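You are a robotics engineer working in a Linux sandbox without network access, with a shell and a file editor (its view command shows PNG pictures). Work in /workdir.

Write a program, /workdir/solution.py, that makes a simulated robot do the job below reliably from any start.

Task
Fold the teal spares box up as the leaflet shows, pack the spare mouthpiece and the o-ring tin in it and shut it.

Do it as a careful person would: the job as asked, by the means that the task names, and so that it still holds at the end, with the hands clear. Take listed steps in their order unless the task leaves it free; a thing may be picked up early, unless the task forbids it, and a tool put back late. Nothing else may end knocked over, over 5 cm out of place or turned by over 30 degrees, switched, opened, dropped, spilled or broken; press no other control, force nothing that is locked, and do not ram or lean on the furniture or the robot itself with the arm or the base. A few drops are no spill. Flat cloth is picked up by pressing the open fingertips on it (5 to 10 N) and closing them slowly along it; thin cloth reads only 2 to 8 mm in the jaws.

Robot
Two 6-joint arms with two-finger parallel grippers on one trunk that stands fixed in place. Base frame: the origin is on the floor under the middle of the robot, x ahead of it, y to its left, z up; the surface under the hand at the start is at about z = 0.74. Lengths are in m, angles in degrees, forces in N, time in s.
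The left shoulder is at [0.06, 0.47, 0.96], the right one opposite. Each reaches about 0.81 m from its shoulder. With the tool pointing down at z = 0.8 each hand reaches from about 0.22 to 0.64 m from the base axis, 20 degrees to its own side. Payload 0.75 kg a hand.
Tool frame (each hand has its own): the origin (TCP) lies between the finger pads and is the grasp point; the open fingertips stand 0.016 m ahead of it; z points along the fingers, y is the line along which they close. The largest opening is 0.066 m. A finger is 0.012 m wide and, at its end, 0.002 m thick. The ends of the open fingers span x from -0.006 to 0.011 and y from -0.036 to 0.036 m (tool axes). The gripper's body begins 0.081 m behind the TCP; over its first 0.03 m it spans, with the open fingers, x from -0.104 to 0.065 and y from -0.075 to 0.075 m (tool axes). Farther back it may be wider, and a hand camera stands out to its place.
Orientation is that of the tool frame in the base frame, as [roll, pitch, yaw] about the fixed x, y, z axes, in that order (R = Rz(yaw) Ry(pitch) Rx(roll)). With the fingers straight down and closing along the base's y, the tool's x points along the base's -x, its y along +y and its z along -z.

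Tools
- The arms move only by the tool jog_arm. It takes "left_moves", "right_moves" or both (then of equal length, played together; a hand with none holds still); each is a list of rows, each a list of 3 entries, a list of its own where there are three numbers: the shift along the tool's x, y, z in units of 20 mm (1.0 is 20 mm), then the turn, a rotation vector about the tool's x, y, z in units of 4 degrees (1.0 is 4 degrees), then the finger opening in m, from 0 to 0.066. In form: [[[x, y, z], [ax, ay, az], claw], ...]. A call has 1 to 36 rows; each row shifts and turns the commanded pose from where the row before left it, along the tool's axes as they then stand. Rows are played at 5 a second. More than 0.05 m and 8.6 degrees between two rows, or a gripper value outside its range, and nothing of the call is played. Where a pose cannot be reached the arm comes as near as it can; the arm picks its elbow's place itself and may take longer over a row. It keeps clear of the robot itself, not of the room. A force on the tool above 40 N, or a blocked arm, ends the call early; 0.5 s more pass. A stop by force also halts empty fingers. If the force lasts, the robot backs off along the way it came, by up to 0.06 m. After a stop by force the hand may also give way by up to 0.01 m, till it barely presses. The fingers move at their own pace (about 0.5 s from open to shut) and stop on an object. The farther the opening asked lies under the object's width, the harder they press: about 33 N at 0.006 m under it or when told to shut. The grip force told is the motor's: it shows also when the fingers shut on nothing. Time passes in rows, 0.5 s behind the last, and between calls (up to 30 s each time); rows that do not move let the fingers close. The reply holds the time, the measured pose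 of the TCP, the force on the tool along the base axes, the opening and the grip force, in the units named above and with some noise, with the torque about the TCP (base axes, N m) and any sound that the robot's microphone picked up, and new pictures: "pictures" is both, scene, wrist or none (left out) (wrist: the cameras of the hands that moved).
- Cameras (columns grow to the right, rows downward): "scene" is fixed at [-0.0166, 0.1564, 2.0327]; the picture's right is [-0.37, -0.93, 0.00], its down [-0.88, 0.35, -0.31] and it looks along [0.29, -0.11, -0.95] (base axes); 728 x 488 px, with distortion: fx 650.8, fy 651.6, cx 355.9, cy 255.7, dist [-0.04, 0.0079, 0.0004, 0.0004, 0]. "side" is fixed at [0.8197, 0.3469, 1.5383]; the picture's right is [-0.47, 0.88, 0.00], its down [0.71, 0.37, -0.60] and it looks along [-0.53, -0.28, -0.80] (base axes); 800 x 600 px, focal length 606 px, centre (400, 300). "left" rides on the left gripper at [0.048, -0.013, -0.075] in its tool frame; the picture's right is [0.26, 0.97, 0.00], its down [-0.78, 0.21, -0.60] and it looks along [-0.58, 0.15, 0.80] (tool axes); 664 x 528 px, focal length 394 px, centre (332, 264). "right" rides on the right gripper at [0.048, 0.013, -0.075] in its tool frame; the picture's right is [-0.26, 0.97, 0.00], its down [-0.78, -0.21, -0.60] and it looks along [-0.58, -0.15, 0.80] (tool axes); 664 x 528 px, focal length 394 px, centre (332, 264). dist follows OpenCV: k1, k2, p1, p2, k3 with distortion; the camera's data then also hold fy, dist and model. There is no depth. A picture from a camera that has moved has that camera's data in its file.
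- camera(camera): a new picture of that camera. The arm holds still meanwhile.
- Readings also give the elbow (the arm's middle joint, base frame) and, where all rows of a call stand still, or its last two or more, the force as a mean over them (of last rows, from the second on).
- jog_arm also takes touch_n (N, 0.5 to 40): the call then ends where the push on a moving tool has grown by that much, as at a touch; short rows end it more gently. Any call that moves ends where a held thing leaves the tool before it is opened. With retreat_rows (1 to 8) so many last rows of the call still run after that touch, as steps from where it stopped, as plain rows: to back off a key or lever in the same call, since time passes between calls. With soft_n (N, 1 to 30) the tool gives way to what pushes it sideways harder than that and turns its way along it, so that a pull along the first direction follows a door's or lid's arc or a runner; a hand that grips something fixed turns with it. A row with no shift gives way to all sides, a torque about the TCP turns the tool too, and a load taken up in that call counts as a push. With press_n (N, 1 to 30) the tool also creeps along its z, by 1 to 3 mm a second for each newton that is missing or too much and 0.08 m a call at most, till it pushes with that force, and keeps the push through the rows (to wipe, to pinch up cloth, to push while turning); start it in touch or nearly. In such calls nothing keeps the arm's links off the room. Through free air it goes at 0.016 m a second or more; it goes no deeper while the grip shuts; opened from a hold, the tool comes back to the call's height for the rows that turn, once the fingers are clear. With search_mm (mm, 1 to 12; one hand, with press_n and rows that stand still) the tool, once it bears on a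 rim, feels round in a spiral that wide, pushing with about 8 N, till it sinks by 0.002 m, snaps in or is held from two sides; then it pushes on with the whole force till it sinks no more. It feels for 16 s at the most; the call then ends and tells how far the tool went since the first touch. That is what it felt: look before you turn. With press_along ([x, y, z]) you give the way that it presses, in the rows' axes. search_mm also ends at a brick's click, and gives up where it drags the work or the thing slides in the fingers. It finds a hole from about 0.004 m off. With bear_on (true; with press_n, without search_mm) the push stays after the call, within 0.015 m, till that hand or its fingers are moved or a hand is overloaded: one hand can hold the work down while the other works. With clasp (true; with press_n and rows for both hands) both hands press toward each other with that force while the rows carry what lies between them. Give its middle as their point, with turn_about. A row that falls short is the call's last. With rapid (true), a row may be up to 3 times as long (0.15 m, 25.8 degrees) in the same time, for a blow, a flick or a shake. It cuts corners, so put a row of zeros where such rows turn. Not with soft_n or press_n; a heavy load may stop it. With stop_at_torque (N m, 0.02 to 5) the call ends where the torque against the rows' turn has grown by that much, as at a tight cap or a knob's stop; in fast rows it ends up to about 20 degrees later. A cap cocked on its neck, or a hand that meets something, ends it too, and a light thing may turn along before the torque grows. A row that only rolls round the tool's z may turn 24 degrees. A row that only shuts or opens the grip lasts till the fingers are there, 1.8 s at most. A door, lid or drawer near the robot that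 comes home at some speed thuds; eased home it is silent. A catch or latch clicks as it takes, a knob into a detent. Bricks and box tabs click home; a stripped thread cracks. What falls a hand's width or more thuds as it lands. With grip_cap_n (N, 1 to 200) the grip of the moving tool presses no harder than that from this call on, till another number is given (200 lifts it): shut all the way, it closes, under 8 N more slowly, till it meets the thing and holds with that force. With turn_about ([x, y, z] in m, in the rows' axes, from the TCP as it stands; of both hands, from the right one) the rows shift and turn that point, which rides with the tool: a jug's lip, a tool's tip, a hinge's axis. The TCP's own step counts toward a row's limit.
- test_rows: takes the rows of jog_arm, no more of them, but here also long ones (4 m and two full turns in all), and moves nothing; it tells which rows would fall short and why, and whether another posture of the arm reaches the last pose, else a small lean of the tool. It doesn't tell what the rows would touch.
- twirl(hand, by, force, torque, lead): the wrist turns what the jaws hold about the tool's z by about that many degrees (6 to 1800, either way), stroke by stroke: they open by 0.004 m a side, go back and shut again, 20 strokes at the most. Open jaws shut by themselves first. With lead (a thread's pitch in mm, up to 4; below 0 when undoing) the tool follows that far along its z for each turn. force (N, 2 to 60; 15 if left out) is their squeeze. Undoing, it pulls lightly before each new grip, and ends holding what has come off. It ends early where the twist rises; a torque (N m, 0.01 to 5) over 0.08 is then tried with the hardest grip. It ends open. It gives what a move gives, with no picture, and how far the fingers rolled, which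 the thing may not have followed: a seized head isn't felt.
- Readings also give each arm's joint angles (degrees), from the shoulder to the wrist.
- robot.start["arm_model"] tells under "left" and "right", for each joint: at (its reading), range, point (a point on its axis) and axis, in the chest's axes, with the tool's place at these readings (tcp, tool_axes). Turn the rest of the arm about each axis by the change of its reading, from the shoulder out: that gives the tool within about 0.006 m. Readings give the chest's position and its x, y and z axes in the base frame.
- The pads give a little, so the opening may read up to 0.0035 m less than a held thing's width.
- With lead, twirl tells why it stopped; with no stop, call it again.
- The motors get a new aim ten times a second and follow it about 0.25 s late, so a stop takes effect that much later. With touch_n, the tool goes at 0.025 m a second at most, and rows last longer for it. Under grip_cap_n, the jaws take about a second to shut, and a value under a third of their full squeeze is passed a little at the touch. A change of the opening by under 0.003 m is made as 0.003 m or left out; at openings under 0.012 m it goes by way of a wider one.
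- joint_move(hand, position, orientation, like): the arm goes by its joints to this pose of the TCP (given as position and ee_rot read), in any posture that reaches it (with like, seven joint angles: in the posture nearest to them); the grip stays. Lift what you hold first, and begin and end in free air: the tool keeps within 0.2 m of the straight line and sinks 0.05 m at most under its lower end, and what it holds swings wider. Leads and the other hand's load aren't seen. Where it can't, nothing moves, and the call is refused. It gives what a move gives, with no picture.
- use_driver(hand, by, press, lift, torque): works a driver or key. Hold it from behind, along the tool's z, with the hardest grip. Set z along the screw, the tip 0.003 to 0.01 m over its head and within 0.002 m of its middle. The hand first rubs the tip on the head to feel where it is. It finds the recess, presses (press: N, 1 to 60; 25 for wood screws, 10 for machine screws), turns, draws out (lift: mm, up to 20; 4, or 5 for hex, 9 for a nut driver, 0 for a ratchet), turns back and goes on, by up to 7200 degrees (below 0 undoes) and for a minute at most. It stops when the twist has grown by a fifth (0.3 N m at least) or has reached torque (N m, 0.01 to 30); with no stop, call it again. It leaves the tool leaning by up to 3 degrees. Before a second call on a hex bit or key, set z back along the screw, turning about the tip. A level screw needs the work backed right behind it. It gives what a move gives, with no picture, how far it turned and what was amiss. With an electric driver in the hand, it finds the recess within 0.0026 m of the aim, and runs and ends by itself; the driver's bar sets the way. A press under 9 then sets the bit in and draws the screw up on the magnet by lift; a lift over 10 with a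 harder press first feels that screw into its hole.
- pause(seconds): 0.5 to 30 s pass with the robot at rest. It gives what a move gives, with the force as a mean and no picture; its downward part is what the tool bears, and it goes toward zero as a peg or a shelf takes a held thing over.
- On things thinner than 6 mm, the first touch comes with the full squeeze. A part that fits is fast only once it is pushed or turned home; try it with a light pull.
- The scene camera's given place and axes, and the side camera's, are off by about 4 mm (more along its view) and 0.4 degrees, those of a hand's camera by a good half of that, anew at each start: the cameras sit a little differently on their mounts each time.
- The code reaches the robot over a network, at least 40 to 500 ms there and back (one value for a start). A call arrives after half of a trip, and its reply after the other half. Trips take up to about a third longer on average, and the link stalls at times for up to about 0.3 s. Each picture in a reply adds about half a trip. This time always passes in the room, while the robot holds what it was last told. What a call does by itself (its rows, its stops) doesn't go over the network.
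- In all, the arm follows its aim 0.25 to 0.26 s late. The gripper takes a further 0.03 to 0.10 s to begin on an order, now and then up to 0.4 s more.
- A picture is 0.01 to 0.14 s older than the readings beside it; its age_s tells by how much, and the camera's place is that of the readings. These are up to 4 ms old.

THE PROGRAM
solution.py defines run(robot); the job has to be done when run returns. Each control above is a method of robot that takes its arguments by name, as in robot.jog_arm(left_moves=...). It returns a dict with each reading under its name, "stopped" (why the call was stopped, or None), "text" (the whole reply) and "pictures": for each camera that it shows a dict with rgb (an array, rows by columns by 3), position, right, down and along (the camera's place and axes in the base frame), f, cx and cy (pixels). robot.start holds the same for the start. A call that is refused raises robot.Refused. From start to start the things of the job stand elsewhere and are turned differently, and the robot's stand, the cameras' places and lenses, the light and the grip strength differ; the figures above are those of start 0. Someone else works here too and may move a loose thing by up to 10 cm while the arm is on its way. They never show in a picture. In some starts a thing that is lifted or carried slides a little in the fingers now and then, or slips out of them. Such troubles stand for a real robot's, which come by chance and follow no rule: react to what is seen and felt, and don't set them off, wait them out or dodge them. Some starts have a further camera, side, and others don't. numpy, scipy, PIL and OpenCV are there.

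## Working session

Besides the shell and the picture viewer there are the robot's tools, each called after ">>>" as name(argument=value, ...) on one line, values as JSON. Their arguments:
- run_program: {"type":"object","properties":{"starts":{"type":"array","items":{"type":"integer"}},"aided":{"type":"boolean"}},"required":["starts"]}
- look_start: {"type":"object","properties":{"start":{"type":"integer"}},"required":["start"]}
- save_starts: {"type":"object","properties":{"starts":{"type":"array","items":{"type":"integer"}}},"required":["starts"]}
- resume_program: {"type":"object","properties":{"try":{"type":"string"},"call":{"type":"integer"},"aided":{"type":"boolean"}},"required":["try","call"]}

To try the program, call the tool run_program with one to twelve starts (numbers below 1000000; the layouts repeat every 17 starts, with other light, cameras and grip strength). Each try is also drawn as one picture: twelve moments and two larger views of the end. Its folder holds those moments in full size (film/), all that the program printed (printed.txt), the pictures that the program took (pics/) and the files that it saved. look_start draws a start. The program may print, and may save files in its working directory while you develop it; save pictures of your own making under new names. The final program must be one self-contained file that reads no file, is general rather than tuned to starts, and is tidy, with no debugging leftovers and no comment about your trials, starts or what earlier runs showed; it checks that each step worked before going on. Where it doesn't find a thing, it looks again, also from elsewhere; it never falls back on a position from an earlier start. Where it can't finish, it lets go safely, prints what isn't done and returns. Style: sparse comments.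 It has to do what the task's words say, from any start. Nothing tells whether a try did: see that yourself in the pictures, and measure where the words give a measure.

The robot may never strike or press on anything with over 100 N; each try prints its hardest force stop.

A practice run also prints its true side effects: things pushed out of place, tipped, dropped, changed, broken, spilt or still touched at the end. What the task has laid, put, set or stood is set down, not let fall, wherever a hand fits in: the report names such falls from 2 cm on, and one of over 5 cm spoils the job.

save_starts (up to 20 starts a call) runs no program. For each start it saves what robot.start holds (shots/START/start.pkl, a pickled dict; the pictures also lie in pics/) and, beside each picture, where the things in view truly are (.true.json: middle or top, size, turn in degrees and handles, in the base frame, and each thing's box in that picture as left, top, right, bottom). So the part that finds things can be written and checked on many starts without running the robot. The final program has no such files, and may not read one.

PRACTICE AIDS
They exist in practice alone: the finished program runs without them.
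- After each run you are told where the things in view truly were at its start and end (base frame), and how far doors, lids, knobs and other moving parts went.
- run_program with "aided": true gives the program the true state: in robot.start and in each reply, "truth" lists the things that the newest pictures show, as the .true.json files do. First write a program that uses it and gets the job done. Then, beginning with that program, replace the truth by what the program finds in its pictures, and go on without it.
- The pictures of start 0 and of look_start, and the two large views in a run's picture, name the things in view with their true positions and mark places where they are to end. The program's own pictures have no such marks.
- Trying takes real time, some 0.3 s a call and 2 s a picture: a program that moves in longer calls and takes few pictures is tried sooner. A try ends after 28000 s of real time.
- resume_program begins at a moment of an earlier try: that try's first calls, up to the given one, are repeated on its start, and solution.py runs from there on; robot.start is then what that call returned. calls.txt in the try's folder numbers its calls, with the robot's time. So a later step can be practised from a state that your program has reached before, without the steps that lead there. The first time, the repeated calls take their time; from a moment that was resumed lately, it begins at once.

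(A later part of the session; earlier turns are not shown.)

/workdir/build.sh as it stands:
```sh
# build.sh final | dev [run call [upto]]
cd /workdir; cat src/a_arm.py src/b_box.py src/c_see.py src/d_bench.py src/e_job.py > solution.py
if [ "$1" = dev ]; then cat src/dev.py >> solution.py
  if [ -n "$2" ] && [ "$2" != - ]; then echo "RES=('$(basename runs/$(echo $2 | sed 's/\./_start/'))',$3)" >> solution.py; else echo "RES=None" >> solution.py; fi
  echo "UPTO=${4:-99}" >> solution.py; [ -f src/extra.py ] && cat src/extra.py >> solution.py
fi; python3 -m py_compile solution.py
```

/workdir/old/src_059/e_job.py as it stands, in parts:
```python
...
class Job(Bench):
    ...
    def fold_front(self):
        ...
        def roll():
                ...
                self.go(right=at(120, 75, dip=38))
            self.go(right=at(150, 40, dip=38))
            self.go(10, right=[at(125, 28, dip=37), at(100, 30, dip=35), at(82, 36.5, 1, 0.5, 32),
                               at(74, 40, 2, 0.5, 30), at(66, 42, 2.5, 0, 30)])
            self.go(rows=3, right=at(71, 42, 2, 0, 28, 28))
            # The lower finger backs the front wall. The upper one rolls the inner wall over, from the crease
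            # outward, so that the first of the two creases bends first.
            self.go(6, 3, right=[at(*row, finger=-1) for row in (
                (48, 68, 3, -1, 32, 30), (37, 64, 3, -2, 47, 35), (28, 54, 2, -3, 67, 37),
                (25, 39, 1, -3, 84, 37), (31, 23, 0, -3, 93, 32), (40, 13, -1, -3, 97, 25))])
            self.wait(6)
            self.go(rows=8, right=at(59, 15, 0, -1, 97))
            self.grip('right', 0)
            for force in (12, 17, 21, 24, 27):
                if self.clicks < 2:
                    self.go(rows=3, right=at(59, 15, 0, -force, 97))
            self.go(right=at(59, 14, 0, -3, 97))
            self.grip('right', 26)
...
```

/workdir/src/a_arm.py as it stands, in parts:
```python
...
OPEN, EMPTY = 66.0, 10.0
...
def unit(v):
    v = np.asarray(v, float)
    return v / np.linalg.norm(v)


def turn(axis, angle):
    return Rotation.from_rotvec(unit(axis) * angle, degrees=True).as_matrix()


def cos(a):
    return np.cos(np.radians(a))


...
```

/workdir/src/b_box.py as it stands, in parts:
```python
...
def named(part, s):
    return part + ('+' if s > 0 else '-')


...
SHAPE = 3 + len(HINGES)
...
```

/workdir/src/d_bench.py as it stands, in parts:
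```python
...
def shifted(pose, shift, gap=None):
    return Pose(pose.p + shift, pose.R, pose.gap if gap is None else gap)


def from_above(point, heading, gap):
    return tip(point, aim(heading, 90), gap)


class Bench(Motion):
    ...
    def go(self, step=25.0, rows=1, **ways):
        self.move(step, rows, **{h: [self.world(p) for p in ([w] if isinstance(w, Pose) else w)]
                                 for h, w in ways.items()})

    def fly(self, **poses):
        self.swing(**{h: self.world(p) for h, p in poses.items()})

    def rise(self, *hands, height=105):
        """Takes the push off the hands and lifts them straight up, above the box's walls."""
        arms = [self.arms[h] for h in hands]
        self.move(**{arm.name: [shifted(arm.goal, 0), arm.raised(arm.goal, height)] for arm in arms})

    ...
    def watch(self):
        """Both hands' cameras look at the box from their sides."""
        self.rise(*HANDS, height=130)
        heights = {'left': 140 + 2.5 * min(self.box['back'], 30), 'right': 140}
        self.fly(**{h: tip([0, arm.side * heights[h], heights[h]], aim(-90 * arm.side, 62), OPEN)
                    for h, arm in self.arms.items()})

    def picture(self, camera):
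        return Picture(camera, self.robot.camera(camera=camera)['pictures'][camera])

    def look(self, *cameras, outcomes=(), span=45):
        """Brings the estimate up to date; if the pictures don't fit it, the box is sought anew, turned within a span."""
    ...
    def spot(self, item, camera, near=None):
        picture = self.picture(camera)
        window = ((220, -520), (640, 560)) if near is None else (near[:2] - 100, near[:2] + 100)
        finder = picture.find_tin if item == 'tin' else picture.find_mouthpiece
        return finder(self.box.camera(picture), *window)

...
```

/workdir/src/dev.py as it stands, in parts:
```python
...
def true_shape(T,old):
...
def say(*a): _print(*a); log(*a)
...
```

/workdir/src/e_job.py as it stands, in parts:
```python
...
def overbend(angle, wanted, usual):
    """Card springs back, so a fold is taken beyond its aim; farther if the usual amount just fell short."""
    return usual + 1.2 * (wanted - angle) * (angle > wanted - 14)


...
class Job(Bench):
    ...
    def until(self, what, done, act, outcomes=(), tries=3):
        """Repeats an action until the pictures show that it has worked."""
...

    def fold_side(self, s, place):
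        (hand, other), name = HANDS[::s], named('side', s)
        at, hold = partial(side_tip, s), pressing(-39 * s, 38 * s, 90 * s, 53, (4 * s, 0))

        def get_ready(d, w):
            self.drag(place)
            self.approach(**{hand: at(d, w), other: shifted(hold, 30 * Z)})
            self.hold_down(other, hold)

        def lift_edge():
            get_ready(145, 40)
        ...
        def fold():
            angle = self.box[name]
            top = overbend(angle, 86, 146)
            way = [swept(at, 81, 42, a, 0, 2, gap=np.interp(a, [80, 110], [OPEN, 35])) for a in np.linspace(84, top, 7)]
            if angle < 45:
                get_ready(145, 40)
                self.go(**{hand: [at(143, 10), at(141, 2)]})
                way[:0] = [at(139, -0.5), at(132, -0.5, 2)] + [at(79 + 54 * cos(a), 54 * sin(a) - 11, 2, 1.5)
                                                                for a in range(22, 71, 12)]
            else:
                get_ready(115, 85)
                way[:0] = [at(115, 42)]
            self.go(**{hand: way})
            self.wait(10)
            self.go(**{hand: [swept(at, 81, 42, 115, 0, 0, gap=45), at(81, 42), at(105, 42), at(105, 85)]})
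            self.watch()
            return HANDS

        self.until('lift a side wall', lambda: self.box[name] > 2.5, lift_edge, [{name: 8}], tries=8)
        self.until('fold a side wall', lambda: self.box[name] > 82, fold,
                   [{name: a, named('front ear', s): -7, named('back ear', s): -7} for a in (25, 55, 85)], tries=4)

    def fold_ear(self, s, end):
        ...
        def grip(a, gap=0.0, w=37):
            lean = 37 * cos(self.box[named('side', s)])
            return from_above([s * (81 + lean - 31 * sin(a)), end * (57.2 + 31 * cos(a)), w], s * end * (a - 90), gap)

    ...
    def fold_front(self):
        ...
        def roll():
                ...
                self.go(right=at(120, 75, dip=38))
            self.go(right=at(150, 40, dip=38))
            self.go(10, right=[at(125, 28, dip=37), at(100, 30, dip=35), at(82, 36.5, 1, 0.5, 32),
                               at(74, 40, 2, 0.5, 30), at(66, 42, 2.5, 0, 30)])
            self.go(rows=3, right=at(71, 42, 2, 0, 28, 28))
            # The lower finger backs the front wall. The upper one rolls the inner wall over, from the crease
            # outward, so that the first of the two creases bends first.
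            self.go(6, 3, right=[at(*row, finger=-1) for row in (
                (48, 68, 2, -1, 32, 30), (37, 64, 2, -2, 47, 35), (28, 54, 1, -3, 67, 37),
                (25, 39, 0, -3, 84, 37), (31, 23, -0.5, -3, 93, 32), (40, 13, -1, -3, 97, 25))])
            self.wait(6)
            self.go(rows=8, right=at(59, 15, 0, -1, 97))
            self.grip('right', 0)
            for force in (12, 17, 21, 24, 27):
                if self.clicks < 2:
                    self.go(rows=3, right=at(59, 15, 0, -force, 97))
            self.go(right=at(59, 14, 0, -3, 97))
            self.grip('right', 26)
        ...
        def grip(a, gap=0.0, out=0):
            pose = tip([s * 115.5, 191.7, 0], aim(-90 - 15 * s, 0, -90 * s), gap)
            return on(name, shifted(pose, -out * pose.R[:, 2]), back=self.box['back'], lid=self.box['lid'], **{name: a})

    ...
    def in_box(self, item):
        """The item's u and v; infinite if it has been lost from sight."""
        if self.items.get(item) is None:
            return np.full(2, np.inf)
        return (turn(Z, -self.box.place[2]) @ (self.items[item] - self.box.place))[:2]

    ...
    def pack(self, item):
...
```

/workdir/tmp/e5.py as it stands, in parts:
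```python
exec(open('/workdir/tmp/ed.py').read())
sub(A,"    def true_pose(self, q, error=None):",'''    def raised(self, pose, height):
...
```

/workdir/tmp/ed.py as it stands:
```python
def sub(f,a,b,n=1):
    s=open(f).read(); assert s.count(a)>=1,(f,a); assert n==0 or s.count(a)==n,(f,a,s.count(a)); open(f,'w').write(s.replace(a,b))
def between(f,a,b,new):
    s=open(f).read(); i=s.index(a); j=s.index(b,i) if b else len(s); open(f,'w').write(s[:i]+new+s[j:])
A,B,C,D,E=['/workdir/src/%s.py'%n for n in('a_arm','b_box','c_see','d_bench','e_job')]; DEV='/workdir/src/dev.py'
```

```bash
cd /workdir; python3 - <<'E'
exec(open('/workdir/tmp/ed.py').read())
sub(E,"""(48, 68, 2, -1, 32, 30), (37, 64, 2, -2, 47, 35), (28, 54, 1, -3, 67, 37),
                (25, 39, 0, -3, 84, 37), (31, 23, -0.5, -3, 93, 32), (40, 13, -1, -3, 97, 25))""","""(48, 68, 3, -1, 32, 30), (37, 64, 3, -2, 47, 35), (28, 54, 2, -3, 67, 37),
                (25, 39, 1, -3, 84, 37), (31, 23, 0, -3, 93, 32), (40, 13, -1, -3, 97, 25))""")
sub(E,"top = overbend(angle, 86, 146)","top = min(overbend(angle, 94, 158), 170)")
sub(E,"self.until('fold a side wall', lambda: self.box[name] > 82, fold,","self.until('fold a side wall', lambda: self.box[name] > 90.5, fold,")
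sub(E,"for a in (25, 55, 85)], tries=4)","for a in (25, 55, 92)], tries=5)")
sub(E,"""    def fold_side(self, s, place):
""","""    def fold_side(self, s, place):
        \"\"\"A side wall has to lean inward a little; else its ear gives way when the front wall is rolled over it.\"\"\"
""")
sub(E,"lean = 37 * cos(self.box[named('side', s)])","lean = 37 * cos(min(self.box[named('side', s)], 91))")
E
cat > src/extra.py <<'E'
def tr(s,h):
    s.robot.T={}; s.picture(h); s.picture('scene'); T=s.robot.T; t=true_shape(T,s.box.x[:SHAPE]); o={}
    for k,n in(('mouthpiece','spare mouthpiece'),('tin','o-ring tin')):
        if n in T: o[k]=np.r_[turn(Z,-t[2])[:2,:2]@(1000*np.array(T[n]['centre'][:2])-t[:2]),1000*T[n]['foot_top_z'][1]-740,T[n]['yaw']].round().astype(int)
    return t[:3].round(),o
def experiment(s):
    s.watch(); hand='right'; arm=s.arms[hand]; up=lambda:(s.rise(hand),s.fly(right=from_above([0,-10,130],0,OPEN)))
    for item,target in [('mouthpiece',(-66,0)),('tin',(62,0)),('tin',(25,-38)),('tin',(62,-36)),('mouthpiece',(-30,-42)),('mouthpiece',(-62,-15))]:
        up(); b,o=tr(s,hand); p=o[item][:2]; d=np.r_[np.subtract(target,p),0]
        if item=='tin':
            g=from_above([*p,15],0,0); s.go(right=shifted(g,50*Z)); s.go(6,right=g); s.go(4,right=[g._replace(push=unit(d)),shifted(g,d)._replace(push=unit(d))]); s.go(right=shifted(g,d+15*Z))
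        else:
            g=from_above([*p,9],90*(target[1]<-30),56); s.fly(right=shifted(g,70*Z)); s.go(6,right=g); w=s.grip(hand,0,12); s.go(4,right=[shifted(g,k,0) for k in(3*Z,3*Z+d,d)]); s.grip(hand,min(w+8,56))
        up(); s.look('right','scene'); s.items[item]=s.spot(item,'right',s.box.place); b,o=tr(s,hand); say(item,b,o[item],'est',s.in_box(item))
        s.pack(item); up(); b,o=tr(s,hand); say('   ->',b,o[item])
Job.steps=lambda s:[('x',0)]*8+[('x',lambda:experiment(s))]
E
sh build.sh dev 053.1 445
```

```text
(no output)
```

>>> resume_program(try="053_start1", call=445, aided=true)

```text
start 1: the program ran to its end; ended at 1827 s after 396 calls; force stops 0; side effects: none; picture: runs/064_start1/film.png
truly, at the start (base frame, m): teal spares box middle [0.298, 0.014, 0.741], turned 23.0 degrees; spare mouthpiece middle [0.315, 0.303, 0.749], turned 6.0 degrees; teal spares box inside top [0.297, 0.015, 0.742], turned 23.0 degrees; o-ring tin middle [0.345, -0.227, 0.748], turned -112.0 degrees; teal spares box inner wall middle [0.355, -0.119, 0.741], turned to -0.0 degrees (shut 90.0, open 0.0); teal spares box wall top middle [0.344, -0.092, 0.741], turned to -0.0 degrees (shut 90.0, open 0.0); teal spares box front wall middle [0.332, -0.065, 0.741], turned to -0.0 degrees (shut 90.0, open 0.0); teal spares box right back ear middle [0.362, 0.136, 0.741], turned to 0.0 degrees (shut 90.0, open 0.0); teal spares box right lid wing middle [0.318, 0.212, 0.741], turned to 0.0 degrees (shut 90.0, open 0.0); teal spares box back wall middle [0.263, 0.094, 0.741], turned to -0.0 degrees (shut 90.0, open 0.0); teal spares box lid middle [0.23, 0.17, 0.741], turned to -0.0 degrees (shut 90.0, open 0.0); teal spares box left front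 ear middle [0.233, -0.108, 0.741], turned to -0.0 degrees (shut 90.0, open 0.0); teal spares box right front ear middle [0.431, -0.022, 0.741], turned to -0.0 degrees (shut 90.0, open 0.0); teal spares box right side middle [0.397, 0.057, 0.741], turned to -0.0 degrees (shut 90.0, open 0.0); teal spares box lid flap middle [0.199, 0.243, 0.741], turned to -0.0 degrees (shut 90.0, open 0.0); teal spares box left side middle [0.198, -0.028, 0.741], turned to -0.0 degrees (shut 90.0, open 0.0)
truly, at the end (base frame, m): teal spares box middle [0.339, -0.013, 0.741], turned -2.0 degrees; spare mouthpiece middle [0.284, -0.01, 0.763], turned -2.0 degrees; teal spares box inside top [0.339, -0.012, 0.742], turned -2.0 degrees; o-ring tin middle [0.358, -0.01, 0.75], turned -114.0 degrees; teal spares box lid flap middle [0.345, 0.171, 0.861], turned to 57.0 degrees (shut 90.0, open 0.0); teal spares box wall top middle [0.338, -0.07, 0.795], turned to 91.4 degrees (shut 90.0, open 0.0); teal spares box lid middle [0.344, 0.137, 0.798], turned to 27.4 degrees (shut 90.0, open 0.0); teal spares box right lid wing middle [0.421, 0.122, 0.815], turned to 90.0 degrees (shut 90.0, open 0.0); teal spares box left lid wing middle [0.266, 0.127, 0.815], turned to 90.4 degrees (shut 90.0, open 0.0); teal spares box front wall middle [0.338, -0.073, 0.768], turned to 89.5 degrees (shut 90.0, open 0.0); teal spares box inner wall middle [0.338, -0.068, 0.768], turned to 87.8 degrees (shut 90.0, open 0.0); teal spares box left front ear middle [0.286, -0.069, 0.768], turned to 89.6 degrees (shut 90.0, open 0.0); teal spares box right front ear middle [0.389, -0.072, 0.768], turned to 89.6 degrees (shut 90.0, open 0.0); teal spares box left side middle [0.258, -0.011, 0.768], turned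 to 89.9 degrees (shut 90.0, open 0.0); teal spares box right side middle [0.42, -0.015, 0.768], turned to 90.0 degrees (shut 90.0, open 0.0); teal spares box back wall middle [0.342, 0.072, 0.75], turned to 18.5 degrees (shut 90.0, open 0.0)
truly, parts that move: teal spares box inner wall turns from 90 (shut) to 0 (open) degrees: -0 at the start, -0 to 87.8 on the way, 87.8 at the end; teal spares box wall top turns from 90 (shut) to 0 (open) degrees: -0 at the start, -0 to 91.4 on the way, 91.4 at the end; teal spares box front wall turns from 90 (shut) to 0 (open) degrees: -0 at the start, -0 to 89.5 on the way, 89.5 at the end; teal spares box right back ear turns from 90 (shut) to 0 (open) degrees: 0 at the start, 0 to 88.9 on the way, 88.8 at the end; teal spares box right lid wing turns from 90 (shut) to 0 (open) degrees: 0 at the start, 0 to 90 on the way, 90 at the end; teal spares box back wall turns from 90 (shut) to 0 (open) degrees: -0 at the start, -0 to 18.8 on the way, 18.5 at the end; teal spares box lid turns from 90 (shut) to 0 (open) degrees: -0 at the start, -0 to 27.6 on the way, 27.4 at the end; teal spares box left front ear turns from 90 (shut) to 0 (open) degrees: -0 at the start, -0 to 89.6 on the way, 89.6 at the end
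mouthpiece [339. -13.  -2.] [-55   1  51  -2] est [inf inf]
pack the mouthpiece: the mouthpiece was not found
pack the mouthpiece: the mouthpiece was not found
pack the mouthpiece: the mouthpiece was not found
pack the mouthpiece: the mouthpiece was not found
pack the mouthpiece: the mouthpiece was not found
pack the mouthpiece: the mouthpiece was not found
Stopped: could not pack the mouthpiece. Not done: x.
retries: ['lift a side wall x2', 'latch the front wall x2', 'pack the mouthpiece x6'] calls 841 pics 90 real 721s cpu 15s 07:33:46
```

```bash
cd /workdir; grep -n "spot\|experiment" runs/064_start1/log.txt | head -5 | cut -c1-150; ls runs/064_start1/pics | grep png | head -9 | tr '\n' ' '; python3 - <<'E'
import cv2,numpy as np,glob
fs=sorted(glob.glob('runs/064_start1/pics/*right.png'))
im=cv2.imread(fs[2]); b,g,r=np.moveaxis(im.astype(float),2,0); m=(np.minimum(r-g,r-b-20)/(r+20)>.25)
cv2.imwrite('tmp/a.png',cv2.resize(np.hstack([im,np.dstack([m*255]*3).astype('u1')]),None,fx=.7,fy=.7)); print(fs[2],m.sum())
E
```

```text
1:#460 experiment rs [339 -13 -1.6] e(-0.8 -1.4 0.2) IW88(+2) BW19 n3 148/41
2:#461 spot mouthpiece right None  MISSED [0.284, -0.01, 0.763]
5:#470 spot mouthpiece scene None  MISSED [0.284, -0.01, 0.763]
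6:#474 spot mouthpiece left None  MISSED [0.284, -0.01, 0.763]
7:#480 spot mouthpiece left None  MISSED [0.284, -0.01, 0.763]
506_right.png 507_scene.png 515_right.png 516_scene.png 517_right.png 518_right.png 519_scene.png 522_left.png 523_right.png runs/064_start1/pics/517_right.png 3
```

View /workdir/tmp/a.png

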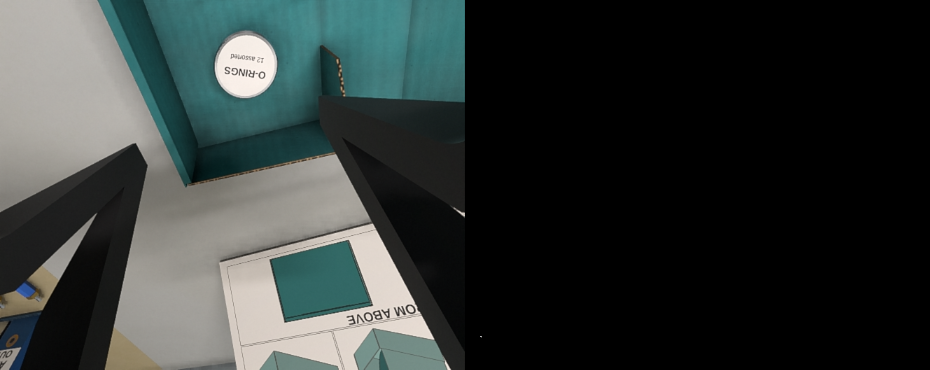

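```bash
cd /workdir && ls && wc -l src/* && cat build.sh && cat src/a_arm.py
```

```text
__pycache__
build.sh
dev
mk.sh
old
pics
runs
shots
solution.py
src
start0
tmp
  245 src/a_arm.py
   98 src/b_box.py
  349 src/c_see.py
  198 src/d_bench.py
  105 src/dev.py
  530 src/e_job.py
   16 src/extra.py
 1541 total
# build.sh final | dev [run call [upto]]
cd /workdir; cat src/a_arm.py src/b_box.py src/c_see.py src/d_bench.py src/e_job.py > solution.py
if [ "$1" = dev ]; then cat src/dev.py >> solution.py
  if [ -n "$2" ] && [ "$2" != - ]; then echo "RES=('$(basename runs/$(echo $2 | sed 's/\./_start/'))',$3)" >> solution.py; else echo "RES=None" >> solution.py; fi
  echo "UPTO=${4:-99}" >> solution.py; [ -f src/extra.py ] && cat src/extra.py >> solution.py
fi; python3 -m py_compile solution.py
import re
from collections import namedtuple
from functools import partial

import cv2
import numpy as np
from scipy.ndimage import map_coordinates
from scipy.optimize import least_squares
from scipy.spatial.transform import Rotation

# Lengths are in mm and angles in degrees; metres appear only at the robot's interface.
HANDS = ('left', 'right')
TABLE = 740.0
STAND = 208.0  # Up to this x, the robot's stand overhangs the table.
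OPEN, EMPTY = 66.0, 10.0
CORNER = 8.7
Pose = namedtuple('Pose', 'p R gap push', defaults=[np.zeros(3)])


class Failed(Exception):
    pass


def unit(v):
    v = np.asarray(v, float)
    return v / np.linalg.norm(v)


def turn(axis, angle):
    return Rotation.from_rotvec(unit(axis) * angle, degrees=True).as_matrix()


def cos(a):
    return np.cos(np.radians(a))


def sin(a):
    return np.sin(np.radians(a))


X, Y, Z = np.eye(3)


def aim(heading, dip, roll=0.0):
    """Fingers pointing along a heading and dipping; at roll 0 the camera is underneath."""
    return turn(Z, heading) @ turn(Y, dip + 90) @ turn(Z, roll)


def tip(point, R, gap=0.0, finger=0, across=3.5, push=(0, 0, 0)):
    """The pose that puts a fingertip (-1, +1 along tool y; 0: their middle) at a point."""
    return Pose(np.asarray(point, float) - R @ [across, finger * gap / 2, 16.0], R, gap,
                np.asarray(push, float))


# ---------------------------------------------------------------- arms

UPPER, FORE, HAND, CRANK = 305.9, 300.0, 199.7, 11.3
STIFFNESS = np.array([60.0, 175.0, 150.0, 45.0, 100.0, 30.0])


class Arm:
    """Kinematics of one arm, with the errors of its readings and its joint friction."""

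    def __init__(self, name):
        self.name = name
        self.side = 1 if name == 'left' else -1
        self.shoulder = np.array([60.0, 470.0 * self.side, 960.0])
        self.error = np.zeros(12)
        self.sag = np.array([0.0, 1.05, 0.5, 0.0, 0.0, 0.0])
        self.friction = np.array([0.25, 0.68, 0.42, 0.15, 0.12, 0.35])
        self.slack, self.bent = np.zeros(6), np.zeros(6)
        self.command = self.goal = self.joints = self.read = None

    def inverse(self, p, R):
        w = p - HAND * R[:, 2] - self.shoulder
        d = np.linalg.norm(w)
        if d > UPPER + FORE - 2:
            raise Failed('the %s hand cannot reach' % self.name)
        heading, rise = np.degrees([np.arctan2(w[1], w[0]), np.arcsin(w[2] / d)])
        a = np.degrees(np.arccos((UPPER ** 2 + d * d - FORE ** 2) / (2 * UPPER * d)))
        b = np.degrees(np.arccos((FORE ** 2 + d * d - UPPER ** 2) / (2 * FORE * d)))
        M = aim(heading, b - rise).T @ R
        wrist = np.degrees([np.arctan2(M[1, 2], M[0, 2]), np.arccos(np.clip(M[2, 2], -1, 1)),
                            np.arctan2(M[2, 1], -M[2, 0])])
        return np.r_[-self.side * heading, 90 - rise - a - CRANK, a + b + CRANK, wrist]

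    def forward(self, q):
        heading = -self.side * q[0]
        upper, fore = aim(heading, q[1] + CRANK - 90), aim(heading, q[1] + q[2] - 90)
        R = fore @ Rotation.from_euler('ZYZ', q[3:], degrees=True).as_matrix()
        return self.shoulder + UPPER * upper[:, 2] + FORE * fore[:, 2] + HAND * R[:, 2], R

    def raised(self, pose, height):
        """The pose at no less than a height above the table; drawn toward the shoulder if that is out of reach."""
        p = np.maximum(pose.p, [-np.inf, -np.inf, TABLE + height])
        w = p - HAND * pose.R[:, 2] - self.shoulder
        excess = max(1 - np.sqrt(max(590 ** 2 - w[2] ** 2, 1)) / np.hypot(*w[:2]), 0)
        return Pose(p - excess * w * [1, 1, 0], pose.R, pose.gap)

    def true_pose(self, q, error=None):
        e = self.error if error is None else error
        p, R = self.forward(q + e[:6])
        return p + R @ e[6:9] + e[9:], R

    def joints_for(self, pose):
        e = self.error
        return self.inverse(pose.p - pose.R @ e[6:9] - e[9:], pose.R) - e[:6]

    def take(self, reply):
        p = 1000 * np.array(reply[self.name + '_position'])
        R = Rotation.from_euler('xyz', reply[self.name + '_ee_rot'], degrees=True).as_matrix()
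        self.read = Pose(p, R, 1000 * reply[self.name + '_opening'])
        self.force = np.array(reply[self.name + '_wrist_force'])

    def here(self):
        return Pose(*self.true_pose(self.inverse(*self.read[:2])), self.read.gap)

    def restart(self):
        """After a stop the arm is told to stay where it is."""
        self.joints = self.inverse(*self.read[:2])
        self.command = self.forward(self.joints - self.sag * self.levers(self.joints))
        self.goal = self.here()._replace(gap=(self.goal or self.read).gap)
        self.slack[:], self.bent = 0, np.zeros(6)

    def levers(self, q):
        elbow, fore = UPPER * sin(q[1] + CRANK), FORE * cos(q[1] + q[2] - 90)
        hand = HAND * self.forward(q)[1][:, 2] @ aim(-self.side * q[0], 0)[:, 2]
        return np.array([1, (elbow + fore + 0.15 * hand) / 450, (fore + 0.4 * hand) / 280, 1, 1, 1])

    def bend(self, q, push):
        """How far the soft joints' aims must lie ahead for the fingertips to push with that force."""
        if not push.any():
            return np.zeros(6)
        ends = [p + 16 * R[:, 2] for p, R in map(self.forward, np.vstack([q, q + 0.01 * np.eye(6)]))]
        return np.degrees((np.array(ends[1:]) - ends[0]) / np.radians(0.01) / 1000 @ push / STIFFNESS)

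    def learn(self):
        """Adapts sag and friction to where a free move came to rest."""
        miss = np.clip(self.inverse(*self.read[:2]) - self.joints, -0.5, 0.5)
        self.sag += 0.2 * miss
        self.friction = np.clip(self.friction - 0.15 * miss * self.slack, 0, 1.2)

    def row(self, pose):
        """The jog row to a true pose; each joint's aim leads by its friction."""
        q = self.joints_for(pose)
        bend = self.bend(q, pose.push)
        self.slack = np.clip(self.slack + (q + bend - self.joints - self.bent) / 0.1, -1, 1)
        lead = self.slack * self.friction - self.sag * self.levers(q)
        p0, R0 = self.command
        p, R = self.command = self.forward(q + bend + lead)
        self.joints, self.bent, self.goal = q, bend, pose
        spin = Rotation.from_matrix(R0.T @ R).as_rotvec(degrees=True)
        return [(R0.T @ (p - p0) / 20).tolist(), (spin / 4).tolist(), float(np.clip(pose.gap, 0, OPEN)) / 1000]


def between(a, b, t):
    spin = Rotation.from_matrix(a.R.T @ b.R).as_rotvec()
    return Pose(a.p + t * (b.p - a.p), a.R @ Rotation.from_rotvec(t * spin).as_matrix(),
                a.gap + t * (b.gap - a.gap), a.push + t * (b.push - a.push))


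class Motion:
    def __init__(self, robot):
        self.robot = robot
        self.arms, self.clicks = {h: Arm(h) for h in HANDS}, 0
        self.take(robot.start)
        self.restart()

    def restart(self):
        for arm in self.arms.values():
            arm.restart()

    def take(self, reply):
        self.reply = reply
        self.clicks += reply['text'].count('click')
        for arm in self.arms.values():
            arm.take(reply)

    def play(self, paths):
        """Plays the poses row by row. A call that ends because the jaws lost something is taken up again."""
        while any(paths.values()):
            rows = {h + '_moves': [self.arms[h].row(p) for p in path[:36]] for h, path in paths.items()}
            self.take(self.robot.jog_arm(**rows))
            stop = self.reply['stopped'] or ('out of reach' if 'out of reach' in self.reply['text'] else None)
            if not stop:
                paths = {h: path[36:] for h, path in paths.items()}
                continue
            count = max(map(len, paths.values()))
            paths = {h: paths.get(h, [arm.goal] * count) for h, arm in self.arms.items()}
            self.restart()
            if 'left the tool' not in stop:
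                raise Failed(stop)
            row = min(int(re.search(r'row (\d+)', stop).group(1)), count) - 1
            paths = {h: [between(self.arms[h].goal, path[row], t) for t in (0.3, 0.7)] + path[row:]
                     for h, path in paths.items()}

    def grip(self, hand, gap, force=200):
        """Moves the fingers alone; they press no harder than the force from now on."""
        arm = self.arms[hand]
        arm.goal = arm.goal._replace(gap=gap)
        self.take(self.robot.jog_arm(**{hand + '_moves': [[[0, 0, 0], [0, 0, 0], gap / 1000]] * 3}, grip_cap_n=force))
        if self.reply['stopped']:
            self.restart()
            raise Failed(self.reply['stopped'])
        return arm.read.gap

    def wait(self, seconds):
        self.take(self.robot.pause(seconds=seconds))

    def move(self, step=25.0, rows=1, **ways):
        """Straight lines through the given true poses, both hands in time with each other."""
        ways = {h: [w] if isinstance(w, Pose) else w for h, w in ways.items()}
        paths = {h: [] for h in ways}
        last = {h: self.arms[h].goal for h in ways}
        for k in range(max(map(len, ways.values()))):
            target = {h: way[min(k, len(way) - 1)] for h, way in ways.items()}
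            n = rows
            for h, b in target.items():
                angle = np.degrees(Rotation.from_matrix(last[h].R.T @ b.R).magnitude())
                n = max(n, int(np.ceil(max(np.linalg.norm(b.p - last[h].p) / step, angle / 6,
                                               np.linalg.norm(b.push - last[h].push) / 5) - 1e-6)))
            for h, b in target.items():
                paths[h] += [between(last[h], b, (i + 1) / n) for i in range(n)]
            last = target
        return self.play(paths)

    def swing(self, **targets):
        """Through free air, by the joints."""
        ends = {h: (self.arms[h].joints, self.arms[h].joints_for(t)) for h, t in targets.items()}
        n = 1 + int(max(np.max(abs(b - a) / [4, 4, 4, 8, 6, 8]) for a, b in ends.values()))
        ways = {h: [Pose(*self.arms[h].true_pose(a + (b - a) * t), targets[h].gap)
                    for t in np.r_[1:n, n - 0.4, n - 0.1, n] / n] for h, (a, b) in ends.items()}
        self.move(step=36, **ways)
        for h in targets:
            self.arms[h].learn()

    def place(self, hand, pose):
        """An absolute move, after which the commanded pose is known again."""
        arm = self.arms[hand]
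        q = arm.joints_for(pose)
        p, R = arm.forward(q)
        self.take(self.robot.joint_move(hand=hand, position=(p / 1000).tolist(),
                                        orientation=Rotation.from_matrix(R).as_euler('xyz', degrees=True).tolist()))
        arm.command, arm.joints, arm.goal = (p, R), q, pose._replace(gap=arm.goal.gap)
        arm.slack[:] = 0
```

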